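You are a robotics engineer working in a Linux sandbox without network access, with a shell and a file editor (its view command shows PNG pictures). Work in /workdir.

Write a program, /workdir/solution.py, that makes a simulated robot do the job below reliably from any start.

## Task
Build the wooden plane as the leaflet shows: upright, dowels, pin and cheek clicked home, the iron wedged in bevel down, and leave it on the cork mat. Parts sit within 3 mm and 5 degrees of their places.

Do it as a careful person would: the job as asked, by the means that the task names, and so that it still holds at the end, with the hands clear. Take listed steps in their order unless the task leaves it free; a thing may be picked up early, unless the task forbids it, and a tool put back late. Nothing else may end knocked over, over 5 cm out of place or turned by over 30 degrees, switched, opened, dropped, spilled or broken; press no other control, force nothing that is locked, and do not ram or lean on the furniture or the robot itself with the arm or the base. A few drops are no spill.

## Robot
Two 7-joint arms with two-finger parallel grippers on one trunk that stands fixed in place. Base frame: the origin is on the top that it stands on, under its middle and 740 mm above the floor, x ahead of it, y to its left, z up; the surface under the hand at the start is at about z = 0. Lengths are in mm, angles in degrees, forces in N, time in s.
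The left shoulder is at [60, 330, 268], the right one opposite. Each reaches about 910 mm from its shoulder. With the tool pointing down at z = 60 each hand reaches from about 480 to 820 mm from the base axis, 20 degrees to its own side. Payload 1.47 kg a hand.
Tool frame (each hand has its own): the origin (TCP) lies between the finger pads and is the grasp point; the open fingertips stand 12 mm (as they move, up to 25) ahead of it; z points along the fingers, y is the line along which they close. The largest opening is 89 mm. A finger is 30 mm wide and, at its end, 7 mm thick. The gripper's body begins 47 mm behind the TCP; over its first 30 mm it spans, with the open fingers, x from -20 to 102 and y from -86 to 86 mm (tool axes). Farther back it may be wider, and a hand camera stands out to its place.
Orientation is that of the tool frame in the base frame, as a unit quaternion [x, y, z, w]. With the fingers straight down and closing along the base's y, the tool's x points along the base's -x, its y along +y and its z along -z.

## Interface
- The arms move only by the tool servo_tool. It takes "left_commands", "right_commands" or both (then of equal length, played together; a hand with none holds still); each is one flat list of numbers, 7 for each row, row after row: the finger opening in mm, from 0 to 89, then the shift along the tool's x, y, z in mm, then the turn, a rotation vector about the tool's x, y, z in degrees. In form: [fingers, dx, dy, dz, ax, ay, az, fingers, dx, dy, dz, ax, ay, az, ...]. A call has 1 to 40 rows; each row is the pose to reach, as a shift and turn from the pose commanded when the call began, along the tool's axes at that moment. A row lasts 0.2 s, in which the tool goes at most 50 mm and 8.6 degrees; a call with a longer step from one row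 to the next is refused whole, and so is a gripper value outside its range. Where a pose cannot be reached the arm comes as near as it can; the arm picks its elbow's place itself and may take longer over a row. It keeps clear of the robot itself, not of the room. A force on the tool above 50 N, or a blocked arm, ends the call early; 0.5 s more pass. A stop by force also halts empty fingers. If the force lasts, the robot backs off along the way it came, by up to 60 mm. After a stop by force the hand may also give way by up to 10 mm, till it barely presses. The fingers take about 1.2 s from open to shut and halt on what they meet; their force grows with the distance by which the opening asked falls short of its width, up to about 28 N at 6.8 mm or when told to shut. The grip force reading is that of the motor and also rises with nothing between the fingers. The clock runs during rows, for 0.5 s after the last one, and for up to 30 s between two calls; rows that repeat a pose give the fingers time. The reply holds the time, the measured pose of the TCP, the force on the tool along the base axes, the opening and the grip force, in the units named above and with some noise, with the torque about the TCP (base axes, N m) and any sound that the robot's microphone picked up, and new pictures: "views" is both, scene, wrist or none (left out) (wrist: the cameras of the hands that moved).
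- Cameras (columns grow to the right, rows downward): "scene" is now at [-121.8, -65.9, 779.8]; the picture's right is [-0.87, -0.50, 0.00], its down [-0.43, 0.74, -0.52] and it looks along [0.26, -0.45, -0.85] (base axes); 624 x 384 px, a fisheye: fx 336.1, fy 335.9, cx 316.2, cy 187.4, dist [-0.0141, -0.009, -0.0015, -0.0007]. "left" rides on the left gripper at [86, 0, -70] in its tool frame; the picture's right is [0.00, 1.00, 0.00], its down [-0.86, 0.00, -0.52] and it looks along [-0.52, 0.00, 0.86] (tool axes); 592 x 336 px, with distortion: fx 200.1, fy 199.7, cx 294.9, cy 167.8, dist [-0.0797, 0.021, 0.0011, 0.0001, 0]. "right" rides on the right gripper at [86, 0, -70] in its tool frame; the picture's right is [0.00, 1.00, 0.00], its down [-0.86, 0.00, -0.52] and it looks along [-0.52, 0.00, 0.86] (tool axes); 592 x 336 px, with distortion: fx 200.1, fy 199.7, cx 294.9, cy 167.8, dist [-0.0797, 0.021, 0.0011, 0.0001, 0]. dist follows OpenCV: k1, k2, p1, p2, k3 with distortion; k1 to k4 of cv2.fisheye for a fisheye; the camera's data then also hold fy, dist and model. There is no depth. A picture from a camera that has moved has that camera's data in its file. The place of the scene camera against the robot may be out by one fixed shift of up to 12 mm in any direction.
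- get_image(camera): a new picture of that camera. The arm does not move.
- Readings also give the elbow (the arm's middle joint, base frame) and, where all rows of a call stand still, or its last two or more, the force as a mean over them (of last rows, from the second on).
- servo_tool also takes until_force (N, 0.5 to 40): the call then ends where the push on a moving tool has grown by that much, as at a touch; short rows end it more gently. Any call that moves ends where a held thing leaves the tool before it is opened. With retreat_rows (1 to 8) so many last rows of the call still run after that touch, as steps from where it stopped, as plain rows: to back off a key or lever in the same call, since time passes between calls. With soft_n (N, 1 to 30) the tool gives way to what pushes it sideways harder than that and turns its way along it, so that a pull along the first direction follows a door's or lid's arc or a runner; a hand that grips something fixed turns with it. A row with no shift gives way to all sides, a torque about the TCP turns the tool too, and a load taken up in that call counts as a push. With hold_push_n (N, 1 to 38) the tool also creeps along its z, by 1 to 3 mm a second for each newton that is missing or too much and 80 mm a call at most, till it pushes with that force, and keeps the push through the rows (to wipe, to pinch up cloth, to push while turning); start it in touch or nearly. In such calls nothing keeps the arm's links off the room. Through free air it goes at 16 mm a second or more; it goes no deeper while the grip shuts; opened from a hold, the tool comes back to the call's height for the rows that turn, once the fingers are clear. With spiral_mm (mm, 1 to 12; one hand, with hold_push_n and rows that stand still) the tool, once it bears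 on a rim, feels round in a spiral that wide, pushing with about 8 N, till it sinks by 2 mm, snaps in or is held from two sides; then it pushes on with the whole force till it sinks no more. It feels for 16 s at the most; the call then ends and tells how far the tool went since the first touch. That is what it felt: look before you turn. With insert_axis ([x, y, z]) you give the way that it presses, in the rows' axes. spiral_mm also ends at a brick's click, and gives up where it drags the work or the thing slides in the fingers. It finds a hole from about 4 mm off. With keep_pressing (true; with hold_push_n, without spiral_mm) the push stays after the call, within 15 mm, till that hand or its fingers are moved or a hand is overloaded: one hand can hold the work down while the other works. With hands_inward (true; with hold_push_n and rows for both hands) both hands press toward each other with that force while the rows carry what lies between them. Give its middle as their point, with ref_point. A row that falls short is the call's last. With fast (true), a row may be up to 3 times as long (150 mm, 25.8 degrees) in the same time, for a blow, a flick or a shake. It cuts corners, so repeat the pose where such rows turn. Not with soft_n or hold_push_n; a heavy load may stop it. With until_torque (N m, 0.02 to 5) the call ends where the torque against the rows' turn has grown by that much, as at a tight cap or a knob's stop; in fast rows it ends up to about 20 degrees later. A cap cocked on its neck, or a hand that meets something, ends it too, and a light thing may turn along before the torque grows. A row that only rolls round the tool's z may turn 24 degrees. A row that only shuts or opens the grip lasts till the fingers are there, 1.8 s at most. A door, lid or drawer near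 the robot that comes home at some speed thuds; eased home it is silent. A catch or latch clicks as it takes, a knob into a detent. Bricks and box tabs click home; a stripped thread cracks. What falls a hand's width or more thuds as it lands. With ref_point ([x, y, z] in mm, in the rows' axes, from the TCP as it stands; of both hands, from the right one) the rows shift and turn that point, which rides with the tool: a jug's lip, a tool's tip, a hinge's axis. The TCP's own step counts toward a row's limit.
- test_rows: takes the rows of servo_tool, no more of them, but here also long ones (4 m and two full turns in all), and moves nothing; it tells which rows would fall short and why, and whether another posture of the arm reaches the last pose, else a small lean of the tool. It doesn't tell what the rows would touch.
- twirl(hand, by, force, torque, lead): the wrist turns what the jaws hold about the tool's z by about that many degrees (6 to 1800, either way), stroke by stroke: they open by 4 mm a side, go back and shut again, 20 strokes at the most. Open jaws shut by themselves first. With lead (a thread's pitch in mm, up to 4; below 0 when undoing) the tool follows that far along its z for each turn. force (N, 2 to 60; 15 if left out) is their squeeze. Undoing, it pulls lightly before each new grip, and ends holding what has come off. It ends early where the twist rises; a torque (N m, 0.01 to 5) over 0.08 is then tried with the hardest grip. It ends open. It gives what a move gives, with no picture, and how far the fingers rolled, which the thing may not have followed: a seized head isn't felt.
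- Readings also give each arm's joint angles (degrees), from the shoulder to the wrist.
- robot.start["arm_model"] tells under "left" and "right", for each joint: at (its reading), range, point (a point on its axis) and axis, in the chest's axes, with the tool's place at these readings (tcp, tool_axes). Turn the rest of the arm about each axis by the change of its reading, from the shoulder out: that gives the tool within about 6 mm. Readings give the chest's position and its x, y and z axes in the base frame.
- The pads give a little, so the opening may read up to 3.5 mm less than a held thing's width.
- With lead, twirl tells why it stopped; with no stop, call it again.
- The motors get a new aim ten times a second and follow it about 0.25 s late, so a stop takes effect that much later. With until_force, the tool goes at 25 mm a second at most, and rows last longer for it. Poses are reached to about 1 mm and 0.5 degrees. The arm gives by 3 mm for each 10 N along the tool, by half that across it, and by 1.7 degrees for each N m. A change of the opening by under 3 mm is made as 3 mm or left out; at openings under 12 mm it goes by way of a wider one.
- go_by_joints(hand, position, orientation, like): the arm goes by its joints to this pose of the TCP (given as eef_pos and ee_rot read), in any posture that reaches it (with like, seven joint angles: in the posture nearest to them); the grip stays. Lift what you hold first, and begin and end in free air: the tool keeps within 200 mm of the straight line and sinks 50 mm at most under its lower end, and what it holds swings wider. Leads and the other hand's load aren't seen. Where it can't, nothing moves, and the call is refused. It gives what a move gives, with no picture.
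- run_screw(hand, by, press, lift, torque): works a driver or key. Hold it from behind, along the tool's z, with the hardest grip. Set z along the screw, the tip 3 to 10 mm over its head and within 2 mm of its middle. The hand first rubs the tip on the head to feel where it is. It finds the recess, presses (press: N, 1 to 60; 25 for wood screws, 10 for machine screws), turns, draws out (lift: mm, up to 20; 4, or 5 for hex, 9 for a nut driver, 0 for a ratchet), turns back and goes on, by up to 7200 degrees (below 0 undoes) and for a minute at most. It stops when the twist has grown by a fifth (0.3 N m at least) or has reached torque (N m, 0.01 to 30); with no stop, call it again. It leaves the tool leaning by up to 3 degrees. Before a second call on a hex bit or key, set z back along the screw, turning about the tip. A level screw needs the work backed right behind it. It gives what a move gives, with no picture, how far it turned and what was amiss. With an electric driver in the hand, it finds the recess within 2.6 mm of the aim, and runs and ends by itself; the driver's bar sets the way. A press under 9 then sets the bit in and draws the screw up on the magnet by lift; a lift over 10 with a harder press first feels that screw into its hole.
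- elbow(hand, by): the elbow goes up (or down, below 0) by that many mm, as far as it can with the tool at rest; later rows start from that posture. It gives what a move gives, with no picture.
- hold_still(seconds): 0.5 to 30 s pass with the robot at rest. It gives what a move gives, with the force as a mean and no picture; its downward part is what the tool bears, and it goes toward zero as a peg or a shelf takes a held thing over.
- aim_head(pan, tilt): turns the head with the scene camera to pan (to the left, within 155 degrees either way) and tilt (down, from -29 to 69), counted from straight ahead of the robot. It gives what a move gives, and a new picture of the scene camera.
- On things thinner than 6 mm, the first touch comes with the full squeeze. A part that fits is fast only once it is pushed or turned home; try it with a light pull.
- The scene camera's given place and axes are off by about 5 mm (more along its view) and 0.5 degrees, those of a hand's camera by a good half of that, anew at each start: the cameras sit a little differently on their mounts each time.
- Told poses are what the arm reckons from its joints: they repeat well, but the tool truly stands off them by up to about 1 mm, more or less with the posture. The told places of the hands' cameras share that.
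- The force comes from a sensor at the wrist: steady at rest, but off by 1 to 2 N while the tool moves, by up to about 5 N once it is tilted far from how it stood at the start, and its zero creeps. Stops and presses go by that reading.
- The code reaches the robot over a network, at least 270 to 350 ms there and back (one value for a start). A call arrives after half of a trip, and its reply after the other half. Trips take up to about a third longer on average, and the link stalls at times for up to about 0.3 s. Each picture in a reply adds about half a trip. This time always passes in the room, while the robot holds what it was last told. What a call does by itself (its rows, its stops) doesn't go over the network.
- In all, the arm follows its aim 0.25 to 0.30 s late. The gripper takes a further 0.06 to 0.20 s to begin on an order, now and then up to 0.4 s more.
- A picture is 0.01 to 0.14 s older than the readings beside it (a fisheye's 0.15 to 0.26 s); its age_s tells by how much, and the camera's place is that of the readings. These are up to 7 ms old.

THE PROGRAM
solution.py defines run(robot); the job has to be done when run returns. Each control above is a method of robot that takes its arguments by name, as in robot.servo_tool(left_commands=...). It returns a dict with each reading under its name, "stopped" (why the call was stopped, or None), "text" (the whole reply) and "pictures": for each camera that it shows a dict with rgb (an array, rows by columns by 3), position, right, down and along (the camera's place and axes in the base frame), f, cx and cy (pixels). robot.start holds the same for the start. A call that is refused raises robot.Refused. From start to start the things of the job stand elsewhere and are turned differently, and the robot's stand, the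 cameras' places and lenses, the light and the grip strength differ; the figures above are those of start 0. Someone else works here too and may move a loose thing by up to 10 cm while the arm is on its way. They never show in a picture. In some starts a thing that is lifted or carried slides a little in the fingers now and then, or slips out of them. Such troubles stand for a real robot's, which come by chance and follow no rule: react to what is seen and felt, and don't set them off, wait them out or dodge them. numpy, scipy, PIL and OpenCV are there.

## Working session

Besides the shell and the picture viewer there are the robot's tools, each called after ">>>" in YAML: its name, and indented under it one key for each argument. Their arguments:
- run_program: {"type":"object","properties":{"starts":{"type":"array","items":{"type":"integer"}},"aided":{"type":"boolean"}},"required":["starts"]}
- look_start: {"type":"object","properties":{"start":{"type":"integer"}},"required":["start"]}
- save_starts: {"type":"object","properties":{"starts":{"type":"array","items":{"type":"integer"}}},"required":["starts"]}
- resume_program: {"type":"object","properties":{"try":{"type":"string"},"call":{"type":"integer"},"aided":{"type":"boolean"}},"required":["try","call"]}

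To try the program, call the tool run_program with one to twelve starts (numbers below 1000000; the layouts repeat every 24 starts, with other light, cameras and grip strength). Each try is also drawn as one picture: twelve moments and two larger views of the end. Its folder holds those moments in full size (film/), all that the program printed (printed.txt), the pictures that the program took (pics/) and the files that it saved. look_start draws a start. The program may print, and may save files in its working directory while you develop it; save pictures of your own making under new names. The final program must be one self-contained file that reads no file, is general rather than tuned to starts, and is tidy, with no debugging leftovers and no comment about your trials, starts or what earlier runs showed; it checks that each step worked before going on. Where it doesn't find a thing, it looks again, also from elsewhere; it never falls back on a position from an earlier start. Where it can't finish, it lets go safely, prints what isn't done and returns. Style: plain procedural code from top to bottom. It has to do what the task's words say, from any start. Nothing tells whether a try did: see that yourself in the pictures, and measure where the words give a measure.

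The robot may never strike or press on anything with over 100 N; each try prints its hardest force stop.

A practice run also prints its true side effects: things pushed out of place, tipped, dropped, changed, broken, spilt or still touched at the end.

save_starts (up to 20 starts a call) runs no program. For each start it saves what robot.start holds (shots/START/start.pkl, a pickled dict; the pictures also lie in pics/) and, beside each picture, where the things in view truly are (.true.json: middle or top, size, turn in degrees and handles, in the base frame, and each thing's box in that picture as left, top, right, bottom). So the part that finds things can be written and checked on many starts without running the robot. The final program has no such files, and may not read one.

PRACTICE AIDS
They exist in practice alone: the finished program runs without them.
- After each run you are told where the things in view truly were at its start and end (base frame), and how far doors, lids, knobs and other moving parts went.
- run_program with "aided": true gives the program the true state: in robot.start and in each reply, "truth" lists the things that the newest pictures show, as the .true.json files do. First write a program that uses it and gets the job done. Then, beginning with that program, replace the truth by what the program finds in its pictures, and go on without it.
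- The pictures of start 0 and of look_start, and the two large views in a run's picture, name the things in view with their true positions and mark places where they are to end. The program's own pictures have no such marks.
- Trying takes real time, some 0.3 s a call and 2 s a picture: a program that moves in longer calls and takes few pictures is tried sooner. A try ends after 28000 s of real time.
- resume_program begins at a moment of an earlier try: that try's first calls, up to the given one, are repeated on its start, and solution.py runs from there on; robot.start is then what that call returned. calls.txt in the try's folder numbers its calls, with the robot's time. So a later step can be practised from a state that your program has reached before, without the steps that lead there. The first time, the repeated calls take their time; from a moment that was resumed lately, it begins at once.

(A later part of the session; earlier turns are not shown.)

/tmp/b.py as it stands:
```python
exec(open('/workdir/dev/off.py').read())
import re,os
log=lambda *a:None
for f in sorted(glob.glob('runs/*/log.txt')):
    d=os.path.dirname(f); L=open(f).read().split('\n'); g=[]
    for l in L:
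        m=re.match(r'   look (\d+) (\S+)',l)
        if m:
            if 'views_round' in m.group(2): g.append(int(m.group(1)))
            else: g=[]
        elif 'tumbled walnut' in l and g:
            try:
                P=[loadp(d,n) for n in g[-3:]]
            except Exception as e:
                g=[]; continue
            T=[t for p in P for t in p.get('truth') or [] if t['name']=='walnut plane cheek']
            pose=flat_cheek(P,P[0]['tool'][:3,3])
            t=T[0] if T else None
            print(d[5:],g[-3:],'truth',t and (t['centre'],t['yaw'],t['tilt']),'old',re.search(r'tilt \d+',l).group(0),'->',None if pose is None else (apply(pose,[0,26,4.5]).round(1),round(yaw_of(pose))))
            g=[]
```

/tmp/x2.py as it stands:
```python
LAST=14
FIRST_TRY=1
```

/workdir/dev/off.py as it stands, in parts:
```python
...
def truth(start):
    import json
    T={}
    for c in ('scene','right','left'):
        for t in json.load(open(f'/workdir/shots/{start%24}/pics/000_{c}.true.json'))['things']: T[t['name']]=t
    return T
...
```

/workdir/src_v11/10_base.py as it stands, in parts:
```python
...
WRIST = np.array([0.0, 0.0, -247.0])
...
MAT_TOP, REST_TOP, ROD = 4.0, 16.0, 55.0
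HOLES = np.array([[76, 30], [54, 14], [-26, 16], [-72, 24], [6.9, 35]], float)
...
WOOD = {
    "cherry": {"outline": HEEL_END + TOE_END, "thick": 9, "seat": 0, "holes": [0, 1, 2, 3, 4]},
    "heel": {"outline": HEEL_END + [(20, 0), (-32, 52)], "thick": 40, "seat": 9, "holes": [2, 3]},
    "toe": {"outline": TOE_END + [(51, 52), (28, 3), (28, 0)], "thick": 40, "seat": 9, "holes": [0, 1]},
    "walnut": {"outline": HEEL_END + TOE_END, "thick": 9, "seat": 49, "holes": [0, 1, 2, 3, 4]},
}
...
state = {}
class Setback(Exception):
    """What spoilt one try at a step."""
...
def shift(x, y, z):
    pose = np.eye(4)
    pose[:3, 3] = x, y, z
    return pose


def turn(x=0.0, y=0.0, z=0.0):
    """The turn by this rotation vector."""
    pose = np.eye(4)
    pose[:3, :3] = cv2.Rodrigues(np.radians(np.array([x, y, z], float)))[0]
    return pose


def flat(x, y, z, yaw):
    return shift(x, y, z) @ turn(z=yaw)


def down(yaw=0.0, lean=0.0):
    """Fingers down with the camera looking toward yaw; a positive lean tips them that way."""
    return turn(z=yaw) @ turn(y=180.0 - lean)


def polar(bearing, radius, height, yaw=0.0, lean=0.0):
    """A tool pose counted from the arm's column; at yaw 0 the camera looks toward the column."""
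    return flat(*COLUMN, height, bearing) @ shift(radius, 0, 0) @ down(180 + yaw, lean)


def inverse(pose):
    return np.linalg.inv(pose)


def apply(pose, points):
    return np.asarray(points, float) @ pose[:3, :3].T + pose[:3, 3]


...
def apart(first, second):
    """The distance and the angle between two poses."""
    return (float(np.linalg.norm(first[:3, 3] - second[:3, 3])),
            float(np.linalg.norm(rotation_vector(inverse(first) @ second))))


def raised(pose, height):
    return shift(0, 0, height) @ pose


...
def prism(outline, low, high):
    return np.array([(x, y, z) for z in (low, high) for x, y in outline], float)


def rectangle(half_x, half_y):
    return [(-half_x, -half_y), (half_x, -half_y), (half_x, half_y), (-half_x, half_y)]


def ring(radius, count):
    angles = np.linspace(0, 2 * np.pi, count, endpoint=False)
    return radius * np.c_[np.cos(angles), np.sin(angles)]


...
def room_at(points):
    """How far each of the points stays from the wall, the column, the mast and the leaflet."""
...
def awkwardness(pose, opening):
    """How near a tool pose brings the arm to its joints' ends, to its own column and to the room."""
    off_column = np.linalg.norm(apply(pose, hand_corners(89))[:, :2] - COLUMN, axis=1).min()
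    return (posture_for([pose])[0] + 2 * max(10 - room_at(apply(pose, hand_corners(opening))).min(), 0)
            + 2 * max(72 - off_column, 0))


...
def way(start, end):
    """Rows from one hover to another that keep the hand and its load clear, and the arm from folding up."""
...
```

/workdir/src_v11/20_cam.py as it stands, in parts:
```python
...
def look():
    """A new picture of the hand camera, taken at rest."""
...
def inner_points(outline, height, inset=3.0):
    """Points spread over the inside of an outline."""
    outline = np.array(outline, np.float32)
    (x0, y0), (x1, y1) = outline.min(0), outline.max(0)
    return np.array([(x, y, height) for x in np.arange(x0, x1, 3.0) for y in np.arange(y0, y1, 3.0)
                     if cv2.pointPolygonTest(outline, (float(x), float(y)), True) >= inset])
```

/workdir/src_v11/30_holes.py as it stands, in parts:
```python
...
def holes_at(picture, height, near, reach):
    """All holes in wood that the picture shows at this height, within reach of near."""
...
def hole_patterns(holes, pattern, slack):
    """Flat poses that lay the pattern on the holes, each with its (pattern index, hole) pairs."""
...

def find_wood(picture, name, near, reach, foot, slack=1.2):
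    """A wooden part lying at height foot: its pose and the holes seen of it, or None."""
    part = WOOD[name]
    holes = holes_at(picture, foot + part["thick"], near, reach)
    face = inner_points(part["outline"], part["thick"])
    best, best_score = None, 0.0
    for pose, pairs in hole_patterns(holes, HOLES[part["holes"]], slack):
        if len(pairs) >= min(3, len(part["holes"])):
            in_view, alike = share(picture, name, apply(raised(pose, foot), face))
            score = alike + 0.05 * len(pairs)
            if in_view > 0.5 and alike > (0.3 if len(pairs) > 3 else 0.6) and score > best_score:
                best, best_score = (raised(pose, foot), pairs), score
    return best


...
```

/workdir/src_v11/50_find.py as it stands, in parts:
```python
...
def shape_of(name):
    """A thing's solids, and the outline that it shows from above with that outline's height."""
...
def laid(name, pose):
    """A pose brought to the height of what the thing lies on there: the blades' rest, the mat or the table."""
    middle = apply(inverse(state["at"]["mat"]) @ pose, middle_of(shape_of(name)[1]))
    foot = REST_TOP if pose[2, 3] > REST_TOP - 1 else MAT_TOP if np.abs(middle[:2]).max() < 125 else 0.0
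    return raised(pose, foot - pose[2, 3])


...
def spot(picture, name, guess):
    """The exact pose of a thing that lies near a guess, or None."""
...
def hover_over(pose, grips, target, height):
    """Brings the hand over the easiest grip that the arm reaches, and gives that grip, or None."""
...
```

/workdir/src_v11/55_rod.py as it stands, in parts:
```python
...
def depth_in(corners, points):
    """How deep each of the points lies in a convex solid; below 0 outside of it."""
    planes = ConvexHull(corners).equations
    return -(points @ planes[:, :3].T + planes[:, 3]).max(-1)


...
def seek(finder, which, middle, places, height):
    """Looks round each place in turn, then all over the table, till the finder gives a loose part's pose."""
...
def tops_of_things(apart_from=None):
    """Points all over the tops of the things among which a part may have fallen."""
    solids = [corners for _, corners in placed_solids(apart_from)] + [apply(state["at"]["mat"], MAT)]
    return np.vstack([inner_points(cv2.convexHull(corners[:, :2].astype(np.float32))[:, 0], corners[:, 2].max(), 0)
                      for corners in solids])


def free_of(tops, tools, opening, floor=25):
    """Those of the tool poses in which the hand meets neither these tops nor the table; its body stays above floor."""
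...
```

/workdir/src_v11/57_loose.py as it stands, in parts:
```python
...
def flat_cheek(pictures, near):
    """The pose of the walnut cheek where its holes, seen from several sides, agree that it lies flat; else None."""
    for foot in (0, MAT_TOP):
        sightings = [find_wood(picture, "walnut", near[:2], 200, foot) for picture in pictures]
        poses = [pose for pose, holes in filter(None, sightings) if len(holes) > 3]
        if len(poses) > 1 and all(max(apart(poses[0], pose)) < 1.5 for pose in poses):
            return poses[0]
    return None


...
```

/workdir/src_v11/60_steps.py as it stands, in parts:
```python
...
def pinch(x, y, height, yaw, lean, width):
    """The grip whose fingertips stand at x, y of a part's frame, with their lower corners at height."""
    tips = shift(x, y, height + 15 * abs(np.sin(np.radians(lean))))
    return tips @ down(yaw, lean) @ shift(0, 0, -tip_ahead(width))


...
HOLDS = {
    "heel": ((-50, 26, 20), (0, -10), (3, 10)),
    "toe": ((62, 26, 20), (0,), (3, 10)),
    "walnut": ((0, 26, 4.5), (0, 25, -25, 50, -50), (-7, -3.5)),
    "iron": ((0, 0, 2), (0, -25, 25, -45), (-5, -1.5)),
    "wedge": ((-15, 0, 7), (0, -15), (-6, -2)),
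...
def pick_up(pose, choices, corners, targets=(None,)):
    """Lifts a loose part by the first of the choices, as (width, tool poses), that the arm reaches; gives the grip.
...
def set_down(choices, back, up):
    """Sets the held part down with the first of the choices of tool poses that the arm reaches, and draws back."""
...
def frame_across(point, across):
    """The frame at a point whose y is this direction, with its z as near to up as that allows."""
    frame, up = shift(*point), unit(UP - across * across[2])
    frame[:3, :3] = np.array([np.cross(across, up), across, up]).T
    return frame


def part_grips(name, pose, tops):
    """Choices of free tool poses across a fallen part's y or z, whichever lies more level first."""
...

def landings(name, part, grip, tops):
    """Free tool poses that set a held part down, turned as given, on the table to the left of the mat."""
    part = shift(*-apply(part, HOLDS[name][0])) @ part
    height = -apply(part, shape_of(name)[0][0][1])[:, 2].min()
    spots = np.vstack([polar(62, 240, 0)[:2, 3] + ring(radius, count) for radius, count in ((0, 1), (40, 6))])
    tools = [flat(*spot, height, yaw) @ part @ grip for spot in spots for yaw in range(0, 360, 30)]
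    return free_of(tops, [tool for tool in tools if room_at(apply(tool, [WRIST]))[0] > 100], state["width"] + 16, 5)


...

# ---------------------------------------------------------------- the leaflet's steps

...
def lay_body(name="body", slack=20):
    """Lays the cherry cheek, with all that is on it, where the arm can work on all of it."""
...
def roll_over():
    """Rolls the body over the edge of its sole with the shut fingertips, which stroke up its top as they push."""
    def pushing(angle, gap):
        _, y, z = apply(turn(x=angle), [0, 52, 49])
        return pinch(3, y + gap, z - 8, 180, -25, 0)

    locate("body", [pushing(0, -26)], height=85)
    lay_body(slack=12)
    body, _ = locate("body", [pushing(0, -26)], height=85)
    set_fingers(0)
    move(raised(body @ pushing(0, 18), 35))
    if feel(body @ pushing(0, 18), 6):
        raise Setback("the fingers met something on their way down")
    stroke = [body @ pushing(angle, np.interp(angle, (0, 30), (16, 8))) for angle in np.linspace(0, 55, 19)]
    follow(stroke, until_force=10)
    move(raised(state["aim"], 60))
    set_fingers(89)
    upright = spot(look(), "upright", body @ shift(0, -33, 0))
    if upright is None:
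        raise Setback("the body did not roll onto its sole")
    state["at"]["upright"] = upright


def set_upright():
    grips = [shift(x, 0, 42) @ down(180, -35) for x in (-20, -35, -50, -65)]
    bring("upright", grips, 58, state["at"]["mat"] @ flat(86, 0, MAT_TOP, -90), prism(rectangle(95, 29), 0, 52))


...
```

>>> resume_program:
  try: "084_start293"
  call: 304
  aided: true

```text
start 293: the program ran to its end; ended at 625 s after 110 calls; force stops 0; side effects: none; picture: runs/085_start293/film.png
truly, at the start (base frame, mm): cork mat top [165.0, -330.0, 4.0], turned -90.0 degrees; cherry plane cheek middle [186.0, -332.0, 9.0], turned -89.0 degrees; heel block middle [151.0, -114.0, 20.0], turned -91.0 degrees; toe block middle [45.0, -136.0, 20.0], turned -76.0 degrees; thick plane iron middle [239.0, -528.0, 18.0], turned -76.0 degrees; plane wedge middle [171.0, -545.0, 21.0], turned -76.0 degrees; plane dowel middle [220.0, 19.0, 36.0], turned -83.0 degrees; plane dowel middle [224.0, -14.0, 36.0], turned -83.0 degrees; plane dowel middle [232.0, -82.0, 36.0], turned -83.0 degrees; plane dowel middle [236.0, -116.0, 36.0], turned -83.0 degrees; brass cross pin middle [228.0, -48.0, 36.0], turned -83.0 degrees; walnut plane cheek middle [35.0, -552.0, 5.0], turned -66.0 degrees; ribbed rest middle [205.0, -537.0, 8.0], turned -76.0 degrees; dowel block middle [228.0, -48.0, 12.0], turned -83.0 degrees; raised panel middle [225.0, 108.0, 9.0], turned -90.0 degrees
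truly, at the end (base frame, mm): cork mat top [165.0, -330.0, 4.0], turned -90.0 degrees; cherry plane cheek middle [215.0, -332.0, 30.0], turned -81.0 degrees; heel block middle [185.0, -299.0, 30.0], turned -81.0 degrees; toe block middle [200.0, -397.0, 30.0], turned -81.0 degrees; thick plane iron middle [239.0, -528.0, 18.0], turned -76.0 degrees; plane wedge middle [171.0, -545.0, 21.0], turned -76.0 degrees; brass cross pin middle [190.0, -343.0, 39.0], turned -81.0 degrees; walnut plane cheek middle [166.0, -340.0, 30.0], turned -81.0 degrees; wooden plane leaflet middle [468.0, -403.0, 133.0], turned -102.0 degrees; ribbed rest middle [205.0, -537.0, 8.0], turned -76.0 degrees; dowel block middle [230.0, -48.0, 12.0], turned -83.0 degrees; panelled door leaflet middle [479.0, 420.0, 133.0], turned -90.0 degrees; raised panel middle [225.0, 200.0, 9.0], turned -90.0 degrees; raised panel middle [225.0, 108.0, 9.0], turned -90.0 degrees
```

```bash
cd /workdir && grep MAP runs/085_start293/log.txt; grep -m3 " test " runs/085_start293/log.txt | cut -c1-250
```

```text
MAP 204 -90 (-20, 180, -35):21not/now (-65, 180, -35):1now/now (-65, 180, -50):7now/now (-75, 180, -50):7now/now (-65, 0, 35):0now/now (-65, 0, 50):0now/now (65, 180, 35):0now/now (65, 180, 50):0now/now (65, 0, -35):1in /in  (65, 0, -50):7in /in  (75, 0, -50):7in /in 
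MAP 190 -81 (-20, 180, -35):84not/not (-65, 180, -35):16not/now (-65, 180, -50):6not/now (-75, 180, -50):7in /now (-65, 0, 35):13not/in  (-65, 0, 50):0not/in  (65, 180, 35):0now/now (65, 180, 50):0now/now (65, 0, -35):2now/in  (65, 0, -50):7now/now (75, 0, -50):5now/now
MAP 190 -99 (-20, 180, -35):21not/now (-65, 180, -35):1now/now (-65, 180, -50):8now/now (-75, 180, -50):7now/now (-65, 0, 35):0now/now (-65, 0, 50):0now/now (65, 180, 35):0in /in  (65, 180, 50):0in /in  (65, 0, -35):2in /in  (65, 0, -50):7in /in  (75, 0, -50):7in /in 
MAP 178 -90 (-20, 180, -35):83not/not (-65, 180, -35):2not/now (-65, 180, -50):8not/now (-75, 180, -50):8now/now (-65, 0, 35):0not/now (-65, 0, 50):0not/now (65, 180, 35):0in /now (65, 180, 50):0in /now (65, 0, -35):1in /in  (65, 0, -50):8in /in  (75, 0, -50):8in /in 
MAP 165 -90 (-20, 180, -35):122not/not (-65, 180, -35):16not/not (-65, 180, -50):21not/not (-75, 180, -50):8not/now (-65, 0, 35):14not/now (-65, 0, 50):12not/now (65, 180, 35):0not/in  (65, 180, 50):0not/in  (65, 0, -35):2not/in  (65, 0, -50):8not/in  (75, 0, -50):9in /in 
305 test right hand would fall short: row 1 (row 1: the arm would meet the robot's body; short by 9.0 mm and 1.0 degrees; no clear posture reaches the last pose from here; it does with the tool turned by [-15.0, 0.0, 0.0] degrees about the base axes)
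321 test right hand would fall short: row 1 (row 1: joint 2, 4 at its end (1 is at the shoulder); short by 113.0 mm and 143.0 degrees; another posture of the arm reaches the last pose)
322 test right hand would fall short: row 1 (row 1: joint 2, 4 at its end (1 is at the shoulder); short by 72.0 mm and 139.0 degrees; another posture of the arm reaches the last pose)
```

```bash
cd /workdir && python - <<'E'
def sub(p,old,new):
    s=open(p).read(); assert old in s,old; open(p,'w').write(s.replace(old,new))
p='src/60_steps.py'
sub(p,'lay_body(slack=12)','lay_body(slack=6)')
sub(p,'''    grips = [shift(x, 0, 42) @ down(180, -35) for x in (-20, -35, -50, -65)]
''','''    grips = [shift(x, 0, 42) @ down(180, -35) for x in (-20, -35, -50, -65)]
    grips += [shift(x, 0, 42) @ down(yaw, lean) for x, yaw, lean in ((-75, 180, -50), (65, 0, -35), (75, 0, -50))]
''')
s=open(p).read()
old=s[s.index('def landings('):s.index("# ---------------------------------------------------------------- the leaflet's steps")]
new='''def landing_places():
    """Places on the table to the left of the mat, turned every way."""
    spots = np.vstack([polar(62, 240, 0)[:2, 3] + ring(radius, count) for radius, count in ((0, 1), (40, 6))])
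    return [flat(*spot, 0, yaw) for spot in spots for yaw in range(0, 360, 30)]


def landings(name, part, grip, tops):
    """Free tool poses that set a held part down, turned as given, on a landing place."""
    part = shift(*-apply(part, HOLDS[name][0])) @ part
    height = -apply(part, shape_of(name)[0][0][1])[:, 2].min()
    tools = [raised(place, height) @ part @ grip for place in landing_places()]
    return free_of(tops, [tool for tool in tools if room_at(apply(tool, [WRIST]))[0] > 100], state["width"] + 16, 5)


def turn_over(name, pose, tops):
    """Stands a flat part that lies face down on one end, past the upright, so that it comes to lie face up.

    Tells whether the hand could take it for that.
    """
    corners, (middle, _, heights) = shape_of(name)[0][0][1], HOLDS[name]
    half, width = corners[:, 0].max(), np.ptp(corners[:, 1])
    ends = [frame_across(apply(pose, middle), side * pose[:3, 1]) for side in (1, -1)]
    tools = [free_of(tops, [end @ pinch(28 - half, 0, height, 180, -52, width) for height in heights], width + 14, 15)
             for end in ends]
    grip = pick_up(pose, [(width, [tool for free in tools for tool in free[:1]])], corners)
    if grip is None:
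        return False
    hold = max((inverse(end) @ pose @ grip for end in ends), key=lambda hold: hold[0, 2])
    standing = shift(half, 0, 0) @ turn(y=72) @ shift(-half, 0, middle[2]) @ turn(x=180) @ hold
    strip = prism(rectangle(half + 10, width / 2 + 15), 6, 99)
    tools = [place @ standing for place in landing_places()
             if depth_in(strip, apply(inverse(place), tops)).max() < 0 and room_at(apply(place, strip)).min() > 0]
    set_down([free_of(tops, tools, width + 16, 35)], 55, 0)
    return True


def seen_at(name, place, grips):
    """The pose of a part that a close look shows face up near a place, or None."""
    state["opening"] = 89
    return None if hover_over(place, grips, None, 100) is None else spot(look(), name, place)


def retrieve(name, seat, grips, width):
    """Lays a part that has left the fingers face up and clear; gives the grips that suit it, none if it is seated."""
    site, middle, tops = state["sites"][name], shift(*HOLDS[name][0]), tops_of_things(name)
    for _ in range(5):
        seen = seen_at(name, site, grips)
        if seen is not None and any(max(apart(seen @ turn(z=yaw), site)) < 8 for yaw in (0, 180)):
            return grips
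        pose = seek(tumbled_pose, name, middle[:3, 3], [state["let go"], site @ middle, seat @ middle], 190)
        if pose is None:
            return grips
        if all(np.less(apart(pose @ middle, seat @ middle), (6, 8))):
            return []
        level = pose[2, 2] > 0.999 and abs(laid(name, pose)[2, 3] - pose[2, 3]) < 5
        flipped = name == "walnut" and pose[2, 2] < -0.99
        blank = name == "iron" and seen is None and np.linalg.norm((pose - site)[:3, 3]) < 8
        if (flipped or blank) and turn_over(name, site if blank and not level else pose, tops):
            continue
        if level:
            pose = state["at"][name] = laid(name, pose)
            if max(apart(pose @ middle, site @ middle)) < 15:
                return grips
            easy = [grip for grip in grips
                    if free_of(tops, [pose @ grip], width + 16) and awkwardness(pose @ grip, 68) < 40]
            if easy and (name in WOOD or pose[2, 3] > REST_TOP - 1):
                return easy
        homes = [site] if name not in ("heel", "toe") and pose[2, 2] > 0.7 else []
        grip = pick_up(pose, part_grips(name, pose, tops), shape_of(name)[0][0][1], homes + [None])
        if grip is None and level:
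            return grips
        if grip is None:
            raise Setback("there is no room for the fingers at the fallen part")
        axis = 1 if abs(grip[1, 1]) > 0.7 else 2
        lying = [[home @ grip for home in homes], landings(name, turn(x=180 * flipped), grip, tops)]
        if axis == 1 and any(lying):
            set_down(lying, 0, 65)
        else:
            tipped = turn(x=56) @ inverse(frame_across(pose[:3, 3], pose[:3, axis])) @ pose
            set_down([landings(name, tipped, grip, tops)], 55, 0)
    raise Setback("the fallen part does not come to lie face up")


'''
open(p,'w').write(s.replace(old,new))
p='src/30_holes.py'
sub(p,'''def find_wood(picture, name, near, reach, foot, slack=1.2):
    """A wooden part lying at height foot: its pose and the holes seen of it, or None."""
    part = WOOD[name]
    holes = holes_at(picture, foot + part["thick"], near, reach)
    face = inner_points(part["outline"], part["thick"])
''','''def find_wood(picture, name, near, reach, foot, slack=1.2, side=1):
    """A wooden part lying at height foot: its pose and the holes seen of it, or None. Side -1 mirrors its x."""
    part = WOOD[name]
    holes = holes_at(picture, foot + part["thick"], near, reach)
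    face = inner_points(part["outline"], part["thick"]) * [side, 1, 1]
''')
sub(p,'hole_patterns(holes, HOLES[part["holes"]], slack):\n        if len(pairs) >= min','hole_patterns(holes, HOLES[part["holes"]] * [side, 1], slack):\n        if len(pairs) >= min')
p='src/57_loose.py'
sub(p,'''    for foot in (0, MAT_TOP):
        sightings = [find_wood(picture, "walnut", near[:2], 200, foot) for picture in pictures]
''','''    for side, foot in itertools.product((1, -1), (0, MAT_TOP)):
        sightings = [find_wood(picture, "walnut", near[:2], 200, foot, side=side) for picture in pictures]
''')
sub(p,'''            return poses[0]
    return None
''','''            return poses[0] if side > 0 else poses[0] @ shift(0, 0, WOOD["walnut"]["thick"]) @ turn(y=180)
    return None
''')
E
sed -i 's/round(yaw_of(pose))))$/round(yaw_of(pose)),round(pose[2,2])))/' /tmp/b.py; python /tmp/b.py | grep -v "truth.*, [01]) old" | cut -c1-150 | awk 'NR<=16'; python /tmp/b.py | grep "truth.*, [01]) old" | grep -c ", 1)$"; python /tmp/b.py | grep -c "truth.*, [01]) old"
cat /tmp/blob293.py > /tmp/x4.py; echo 'LAST=12' >> /tmp/x4.py; dev/build.sh - /tmp/x4.py
```

```text
051_start4 [68, 69, 70] truth ([154.0, -576.0, 34.0], -96.0, 17) old tilt 24 -> None
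051_start4 [73, 74, 75] truth ([160.0, -577.0, 34.0], -96.0, 16) old tilt 22 -> None
052_start10 [114, 115, 116] truth ([197.0, -397.0, 9.0], -87.0, 180) old tilt 7 -> (array([ 195.8, -396.4,    8.5]), -87, -1)
052_start10 [117, 118, 119] truth ([173.0, -117.0, 5.0], -32.0, 180) old tilt 6 -> (array([ 172.4, -116.8,    4.5]), -31, -1)
052_start10 [147, 148, 149] truth ([173.0, -117.0, 5.0], -32.0, 180) old tilt 7 -> (array([ 172.5, -116.9,    4.5]), -31, -1)
052_start10 [177, 178, 179] truth ([173.0, -117.0, 5.0], -32.0, 180) old tilt 6 -> (array([ 172.4, -117.2,    4.5]), -31, -1)
052_start10 [207, 208, 209] truth ([173.0, -117.0, 5.0], -32.0, 180) old tilt 7 -> (array([ 172.2, -117.1,    4.5]), -31, -1)
052_start10 [237, 238, 239] truth ([173.0, -117.0, 5.0], -32.0, 180) old tilt 6 -> (array([ 172.3, -117. ,    4.5]), -32, -1)
052_start11 [93, 94, 95] truth ([178.0, -567.0, 28.0], -64.0, 11) old tilt 13 -> None
053_start14 [83, 84, 85] truth ([190.0, -469.0, 25.0], -90.0, 15) old tilt 15 -> None
053_start18 [58, 59, 60] truth ([112.0, -552.0, 5.0], -95.0, 180) old tilt 10 -> (array([ 111.7, -551.2,    4.5]), -95, -1)
053_start18 [62, 63, 64] truth ([119.0, -553.0, 5.0], -94.0, 180) old tilt 11 -> (array([ 119.5, -552.2,    4.5]), -94, -1)
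053_start18 [66, 67, 68] truth ([127.0, -553.0, 5.0], -93.0, 180) old tilt 10 -> (array([ 127.3, -552.5,    4.5]), -93, -1)
053_start18 [70, 71, 72] truth ([127.0, -553.0, 5.0], -93.0, 180) old tilt 10 -> (array([ 127.4, -552.7,    4.5]), -94, -1)
053_start18 [74, 75, 76] truth ([136.0, -554.0, 5.0], -93.0, 180) old tilt 10 -> (array([ 136.2, -553.6,    4.5]), -93, -1)
053_start21 [116, 117, 118] truth ([246.0, -495.0, 43.0], -90.0, 14) old tilt 19 -> None
28
28
```

>>> resume_program:
  try: "084_start293"
  call: 304
  aided: true

```text
start 293: the program ran to its end; ended at 648 s after 25 calls; force stops 0; side effects: none; picture: runs/086_start293/film.png
truly, at the start (base frame, mm): cork mat top [165.0, -330.0, 4.0], turned -90.0 degrees; cherry plane cheek middle [186.0, -332.0, 9.0], turned -89.0 degrees; heel block middle [151.0, -114.0, 20.0], turned -91.0 degrees; toe block middle [45.0, -136.0, 20.0], turned -76.0 degrees; thick plane iron middle [239.0, -528.0, 18.0], turned -76.0 degrees; plane wedge middle [171.0, -545.0, 21.0], turned -76.0 degrees; plane dowel middle [220.0, 19.0, 36.0], turned -83.0 degrees; plane dowel middle [224.0, -14.0, 36.0], turned -83.0 degrees; plane dowel middle [232.0, -82.0, 36.0], turned -83.0 degrees; plane dowel middle [236.0, -116.0, 36.0], turned -83.0 degrees; brass cross pin middle [228.0, -48.0, 36.0], turned -83.0 degrees; walnut plane cheek middle [35.0, -552.0, 5.0], turned -66.0 degrees; ribbed rest middle [205.0, -537.0, 8.0], turned -76.0 degrees; dowel block middle [228.0, -48.0, 12.0], turned -83.0 degrees; raised panel middle [225.0, 108.0, 9.0], turned -90.0 degrees
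truly, at the end (base frame, mm): cork mat top [165.0, -330.0, 4.0], turned -90.0 degrees; cherry plane cheek middle [278.0, -331.0, 30.0], turned -89.0 degrees; heel block middle [253.0, -294.0, 30.0], turned -89.0 degrees; toe block middle [254.0, -392.0, 30.0], turned -89.0 degrees; thick plane iron middle [239.0, -528.0, 18.0], turned -76.0 degrees; plane wedge middle [171.0, -545.0, 21.0], turned -76.0 degrees; brass cross pin middle [252.0, -338.0, 39.0], turned -89.0 degrees; walnut plane cheek middle [229.0, -331.0, 30.0], turned -89.0 degrees; wooden plane leaflet middle [468.0, -403.0, 133.0], turned -102.0 degrees; ribbed rest middle [205.0, -537.0, 8.0], turned -76.0 degrees; dowel block middle [230.0, -48.0, 12.0], turned -83.0 degrees; panelled door leaflet middle [479.0, 420.0, 133.0], turned -90.0 degrees; raised panel middle [225.0, 200.0, 9.0], turned -90.0 degrees; raised panel middle [225.0, 108.0, 9.0], turned -90.0 degrees
```

```bash
cd /workdir && ls && ls src dev && wc -l src/* && cat dev/unres.py && cat dev/resm.sh && cat dev/build.sh dev/final.sh
```

```text
dev
lay.py
pics
runs
shots
solution.py
src
src_old
src_v10
src_v11
src_v2
src_v3
src_v4_pre
src_v5
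src_v6
src_v7
src_v8
src_v9
src_v9_exp
start0
dev:
bodyerr.py
bodyfit.py
build.sh
cam.py
dv.py
est.py
est2.py
ev.py
ev.sh
fdir.py
feeds.py
final.sh
hook.py
inject.py
irons.py
kin.py
leaf.py
leaf2.py
leaf3.py
leaf4.py
leaf5.py
lg.py
lib0.py
mont.py
off.py
pin2.py
pin3.py
pin4.py
pin5.py
pin6.py
pin7.py
pinv.py
play.py
pm.py
res.sh
resm.sh
rods.py
shares.py
slides.py
sum.py
sweep.py
unres.py
upr.py
wedges.py
wsh.py

src:
10_base.py
20_cam.py
30_holes.py
40_outline.py
50_find.py
55_rod.py
57_loose.py
60_steps.py
90_run.py
  364 src/10_base.py
   97 src/20_cam.py
   93 src/30_holes.py
  108 src/40_outline.py
  226 src/50_find.py
  123 src/55_rod.py
   85 src/57_loose.py
  626 src/60_steps.py
   39 src/90_run.py
 1761 total
# python dev/unres.py RUN PICNO STEP 'python that adds to state' -> /tmp/blob.py ; resumes right after that picture's call
exec(open('/workdir/dev/off.py').read())
import os,zlib,base64
log=lambda *a:None
def truth_of(*a): return ''
run,pic,step='runs/'+sys.argv[1],int(sys.argv[2]),int(sys.argv[3])
ns=sorted(int(f.split('_')[0]) for f in os.listdir(run+'/pics') if f.endswith('right.png'))
calls=[l.split() for l in open(run+'/calls.txt') if 'get_image' in l]
call=calls[ns.index(pic)-1]
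loadf(run,ns[1]); calibf(run,ns[2:7])
def travel(*a): return True
look=lambda: loadf(run,ns[7])
find_surroundings()
state.update(sites={},survey=[loadf(run,n) for n in ns[8:12]],tried=[],heard='',opening=89.0); state['in block']=set()
state['built']=[wood_solid('cherry')]+[(rod_solid(n)[0],apply(shift(*HOLES[n],3),rod_solid(n)[1])) for n in range(5)]+[wood_solid(n,WOOD[n]['seat']) for n in('heel','toe','walnut')]
state['at']['block']=guesses_for('block')[0]; state['at']['body']=state['at']['mat']@flat(68,0,MAT_TOP,-90)
P=lambda n: loadf(run,n)
state['aim']=state['let go']=P(pic)['tool']
exec(sys.argv[4])
d=dict(state); d.update(step=step-1,k=int(call[0]))
d['survey']=[{**p,'rgb':p['rgb'].astype(np.uint8),'tint':None,'clear':None} for p in d['survey']]
open('/tmp/blob.py','w').write('BLOB=%r\n_restore=restore\ndef restore(robot,blob):\n    _restore(robot,blob); state["aim"]=state["tool"]\n'%base64.b64encode(zlib.compress(pickle.dumps(d))).decode())
print('resume',sys.argv[1],'call',call[0],call[1],{k:(v[:3,3].round(),round(yaw_of(v))) for k,v in state['at'].items()})
#!/bin/bash
# resm.sh "NNN:start ..." tag LAST [extra python]
cd /workdir
python - "$@" <<'P'
import pickle,sys,zlib,base64,re
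runs,tag,last=sys.argv[1:4]
B=[]
for r in runs.split():
    n,s=r.split(':'); d=pickle.load(open('runs/%s_start%s/state_%s.pkl'%(n,s,tag),'rb'))
    t=int(re.findall(r' t(\d+) \[',open('runs/%s_start%s/log.txt'%(n,s)).read().split('== dump '+tag)[0])[-1])
    B.append((t,base64.b64encode(zlib.compress(pickle.dumps(d))).decode()))
    print('resume try %s_start%s call %d'%(n,s,d['k']),'t',t)
open('/tmp/x2.py','w').write('LAST=%s\nBLOBS=%r\n_run=run\ndef run(robot):\n    global BLOB\n    t,BLOB=min(BLOBS,key=lambda b:abs(b[0]-robot.start["time"]))\n    assert abs(t-robot.start["time"])<3,robot.start["time"]\n    _run(robot)\n'%(last,B)+'\n'.join(sys.argv[4:])+'\n')
P
dev/build.sh - /tmp/x2.py
#!/bin/bash
# build.sh [state.pkl] [extra.py]
cd /workdir
cat src/[0-9]*.py dev/hook.py > solution.py
if [ -n "$1" ] && [ "$1" != "-" ]; then python -c "import zlib,base64;print('BLOB='+repr(base64.b64encode(zlib.compress(open('$1','rb').read())).decode()))" >> solution.py; fi
if [ -n "$2" ]; then cat $2 >> solution.py; fi
python -c "import ast;ast.parse(open('/workdir/solution.py').read())"
#!/bin/bash
cd /workdir
cat src/[0-9]*.py | grep -v -E '^\s*(log\(|look\(\); watch\(\)|watch(_all)?\(\))' > solution.py
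python -c "import ast;ast.parse(open('/workdir/solution.py').read())"
grep -n -E 'log\(|watch|truth' solution.py | grep -v np.log
wc -l solution.py
```

```bash
cd /workdir && cat src/90_run* && diff -r src_v11 src | head -400
```

```text
def carry_out(title, action, *arguments):
    """Tries a step till it has worked, and tells whether it has."""
    state["tried"] = []
    for state["tries"] in range(12):
        try:
            if state["tries"]:
                clear_hand()
            action(*arguments)
            return True
        except (Setback, ValueError, state["robot"].Refused) as trouble:
            print(f"Could not {title}: {trouble}.")
    return False


def withdraw():
    """Lays down what is still held and takes the hand away from the work."""
    clear_hand()
    set_fingers(89)
    travel(polar(0, 210, 220, 0, -10))


def note_start(robot):
    state.clear()
    state.update({"robot": robot, "model": robot.start["arm_model"]["right"], "opening": 89.0, "heard": "",
                  "chest": np.array(robot.start["chest position"], float), "mount": np.zeros(6), "at": {},
                  "sites": {}, "held": None, "clear height": 72.0, "in block": set(range(5)),
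                  "built": [wood_solid("cherry")]})
    state["let go"] = measured(take_in(robot.start))


def run(robot):
    note_start(robot)
    left_to_do = list(STEPS)
    while left_to_do and carry_out(*left_to_do[0]):
        left_to_do.pop(0)
    carry_out("take the hand away", withdraw)
    print("Not done: " + "; ".join(step[0] for step in left_to_do) + "." if left_to_do else "The plane is built.")
diff -r src_v11/30_holes.py src/30_holes.py
68,69c68,69
< def find_wood(picture, name, near, reach, foot, slack=1.2):
<     """A wooden part lying at height foot: its pose and the holes seen of it, or None."""
---
> def find_wood(picture, name, near, reach, foot, slack=1.2, side=1):
>     """A wooden part lying at height foot: its pose and the holes seen of it, or None. Side -1 mirrors its x."""
72c72
<     face = inner_points(part["outline"], part["thick"])
---
>     face = inner_points(part["outline"], part["thick"]) * [side, 1, 1]
74c74
<     for pose, pairs in hole_patterns(holes, HOLES[part["holes"]], slack):
---
>     for pose, pairs in hole_patterns(holes, HOLES[part["holes"]] * [side, 1], slack):
diff -r src_v11/57_loose.py src/57_loose.py
31,32c31,32
<     for foot in (0, MAT_TOP):
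<         sightings = [find_wood(picture, "walnut", near[:2], 200, foot) for picture in pictures]
---
>     for side, foot in itertools.product((1, -1), (0, MAT_TOP)):
>         sightings = [find_wood(picture, "walnut", near[:2], 200, foot, side=side) for picture in pictures]
35c35
<             return poses[0]
---
>             return poses[0] if side > 0 else poses[0] @ shift(0, 0, WOOD["walnut"]["thick"]) @ turn(y=180)
diff -r src_v11/60_steps.py src/60_steps.py
205a206,211
> def landing_places():
>     """Places on the table to the left of the mat, turned every way."""
>     spots = np.vstack([polar(62, 240, 0)[:2, 3] + ring(radius, count) for radius, count in ((0, 1), (40, 6))])
>     return [flat(*spot, 0, yaw) for spot in spots for yaw in range(0, 360, 30)]
> 
> 
207c213
<     """Free tool poses that set a held part down, turned as given, on the table to the left of the mat."""
---
>     """Free tool poses that set a held part down, turned as given, on a landing place."""
210,211c216
<     spots = np.vstack([polar(62, 240, 0)[:2, 3] + ring(radius, count) for radius, count in ((0, 1), (40, 6))])
<     tools = [flat(*spot, height, yaw) @ part @ grip for spot in spots for yaw in range(0, 360, 30)]
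---
>     tools = [raised(place, height) @ part @ grip for place in landing_places()]
215,219c220,245
< def lies_at_site(name, grips):
<     """Whether a part is seen where it was first taken, either way round."""
<     site, state["opening"] = state["sites"][name], 89
<     pose = None if hover_over(site, grips, None, 100) is None else spot(look(), name, site)
<     return pose is not None and any(max(apart(pose @ turn(z=yaw), site)) < 8 for yaw in (0, 180))
---
> def turn_over(name, pose, tops):
>     """Stands a flat part that lies face down on one end, past the upright, so that it comes to lie face up.
> 
>     Tells whether the hand could take it for that.
>     """
>     corners, (middle, _, heights) = shape_of(name)[0][0][1], HOLDS[name]
>     half, width = corners[:, 0].max(), np.ptp(corners[:, 1])
>     ends = [frame_across(apply(pose, middle), side * pose[:3, 1]) for side in (1, -1)]
>     tools = [free_of(tops, [end @ pinch(28 - half, 0, height, 180, -52, width) for height in heights], width + 14, 15)
>              for end in ends]
>     grip = pick_up(pose, [(width, [tool for free in tools for tool in free[:1]])], corners)
>     if grip is None:
>         return False
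>     hold = max((inverse(end) @ pose @ grip for end in ends), key=lambda hold: hold[0, 2])
>     standing = shift(half, 0, 0) @ turn(y=72) @ shift(-half, 0, middle[2]) @ turn(x=180) @ hold
>     strip = prism(rectangle(half + 10, width / 2 + 15), 6, 99)
>     tools = [place @ standing for place in landing_places()
>              if depth_in(strip, apply(inverse(place), tops)).max() < 0 and room_at(apply(place, strip)).min() > 0]
>     set_down([free_of(tops, tools, width + 16, 35)], 55, 0)
>     return True
> 
> 
> def seen_at(name, place, grips):
>     """The pose of a part that a close look shows face up near a place, or None."""
>     state["opening"] = 89
>     return None if hover_over(place, grips, None, 100) is None else spot(look(), name, place)
226c252,253
<         if lies_at_site(name, grips):
---
>         seen = seen_at(name, site, grips)
>         if seen is not None and any(max(apart(seen @ turn(z=yaw), site)) < 8 for yaw in (0, 180)):
233a261,264
>         flipped = name == "walnut" and pose[2, 2] < -0.99
>         blank = name == "iron" and seen is None and np.linalg.norm((pose - site)[:3, 3]) < 8
>         if (flipped or blank) and turn_over(name, site if blank and not level else pose, tops):
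>             continue
249,251c280,282
<         face_up = [[home @ grip for home in homes], landings(name, np.eye(4), grip, tops)]
<         if axis == 1 and any(face_up):
<             set_down(face_up, 0, 65)
---
>         lying = [[home @ grip for home in homes], landings(name, turn(x=180 * flipped), grip, tops)]
>         if axis == 1 and any(lying):
>             set_down(lying, 0, 65)
406c437
<     lay_body(slack=12)
---
>     lay_body(slack=6)
423a455
>     grips += [shift(x, 0, 42) @ down(yaw, lean) for x, yaw, lean in ((-75, 180, -50), (65, 0, -35), (75, 0, -50))]
Only in src_v11: solution_final.txt
```

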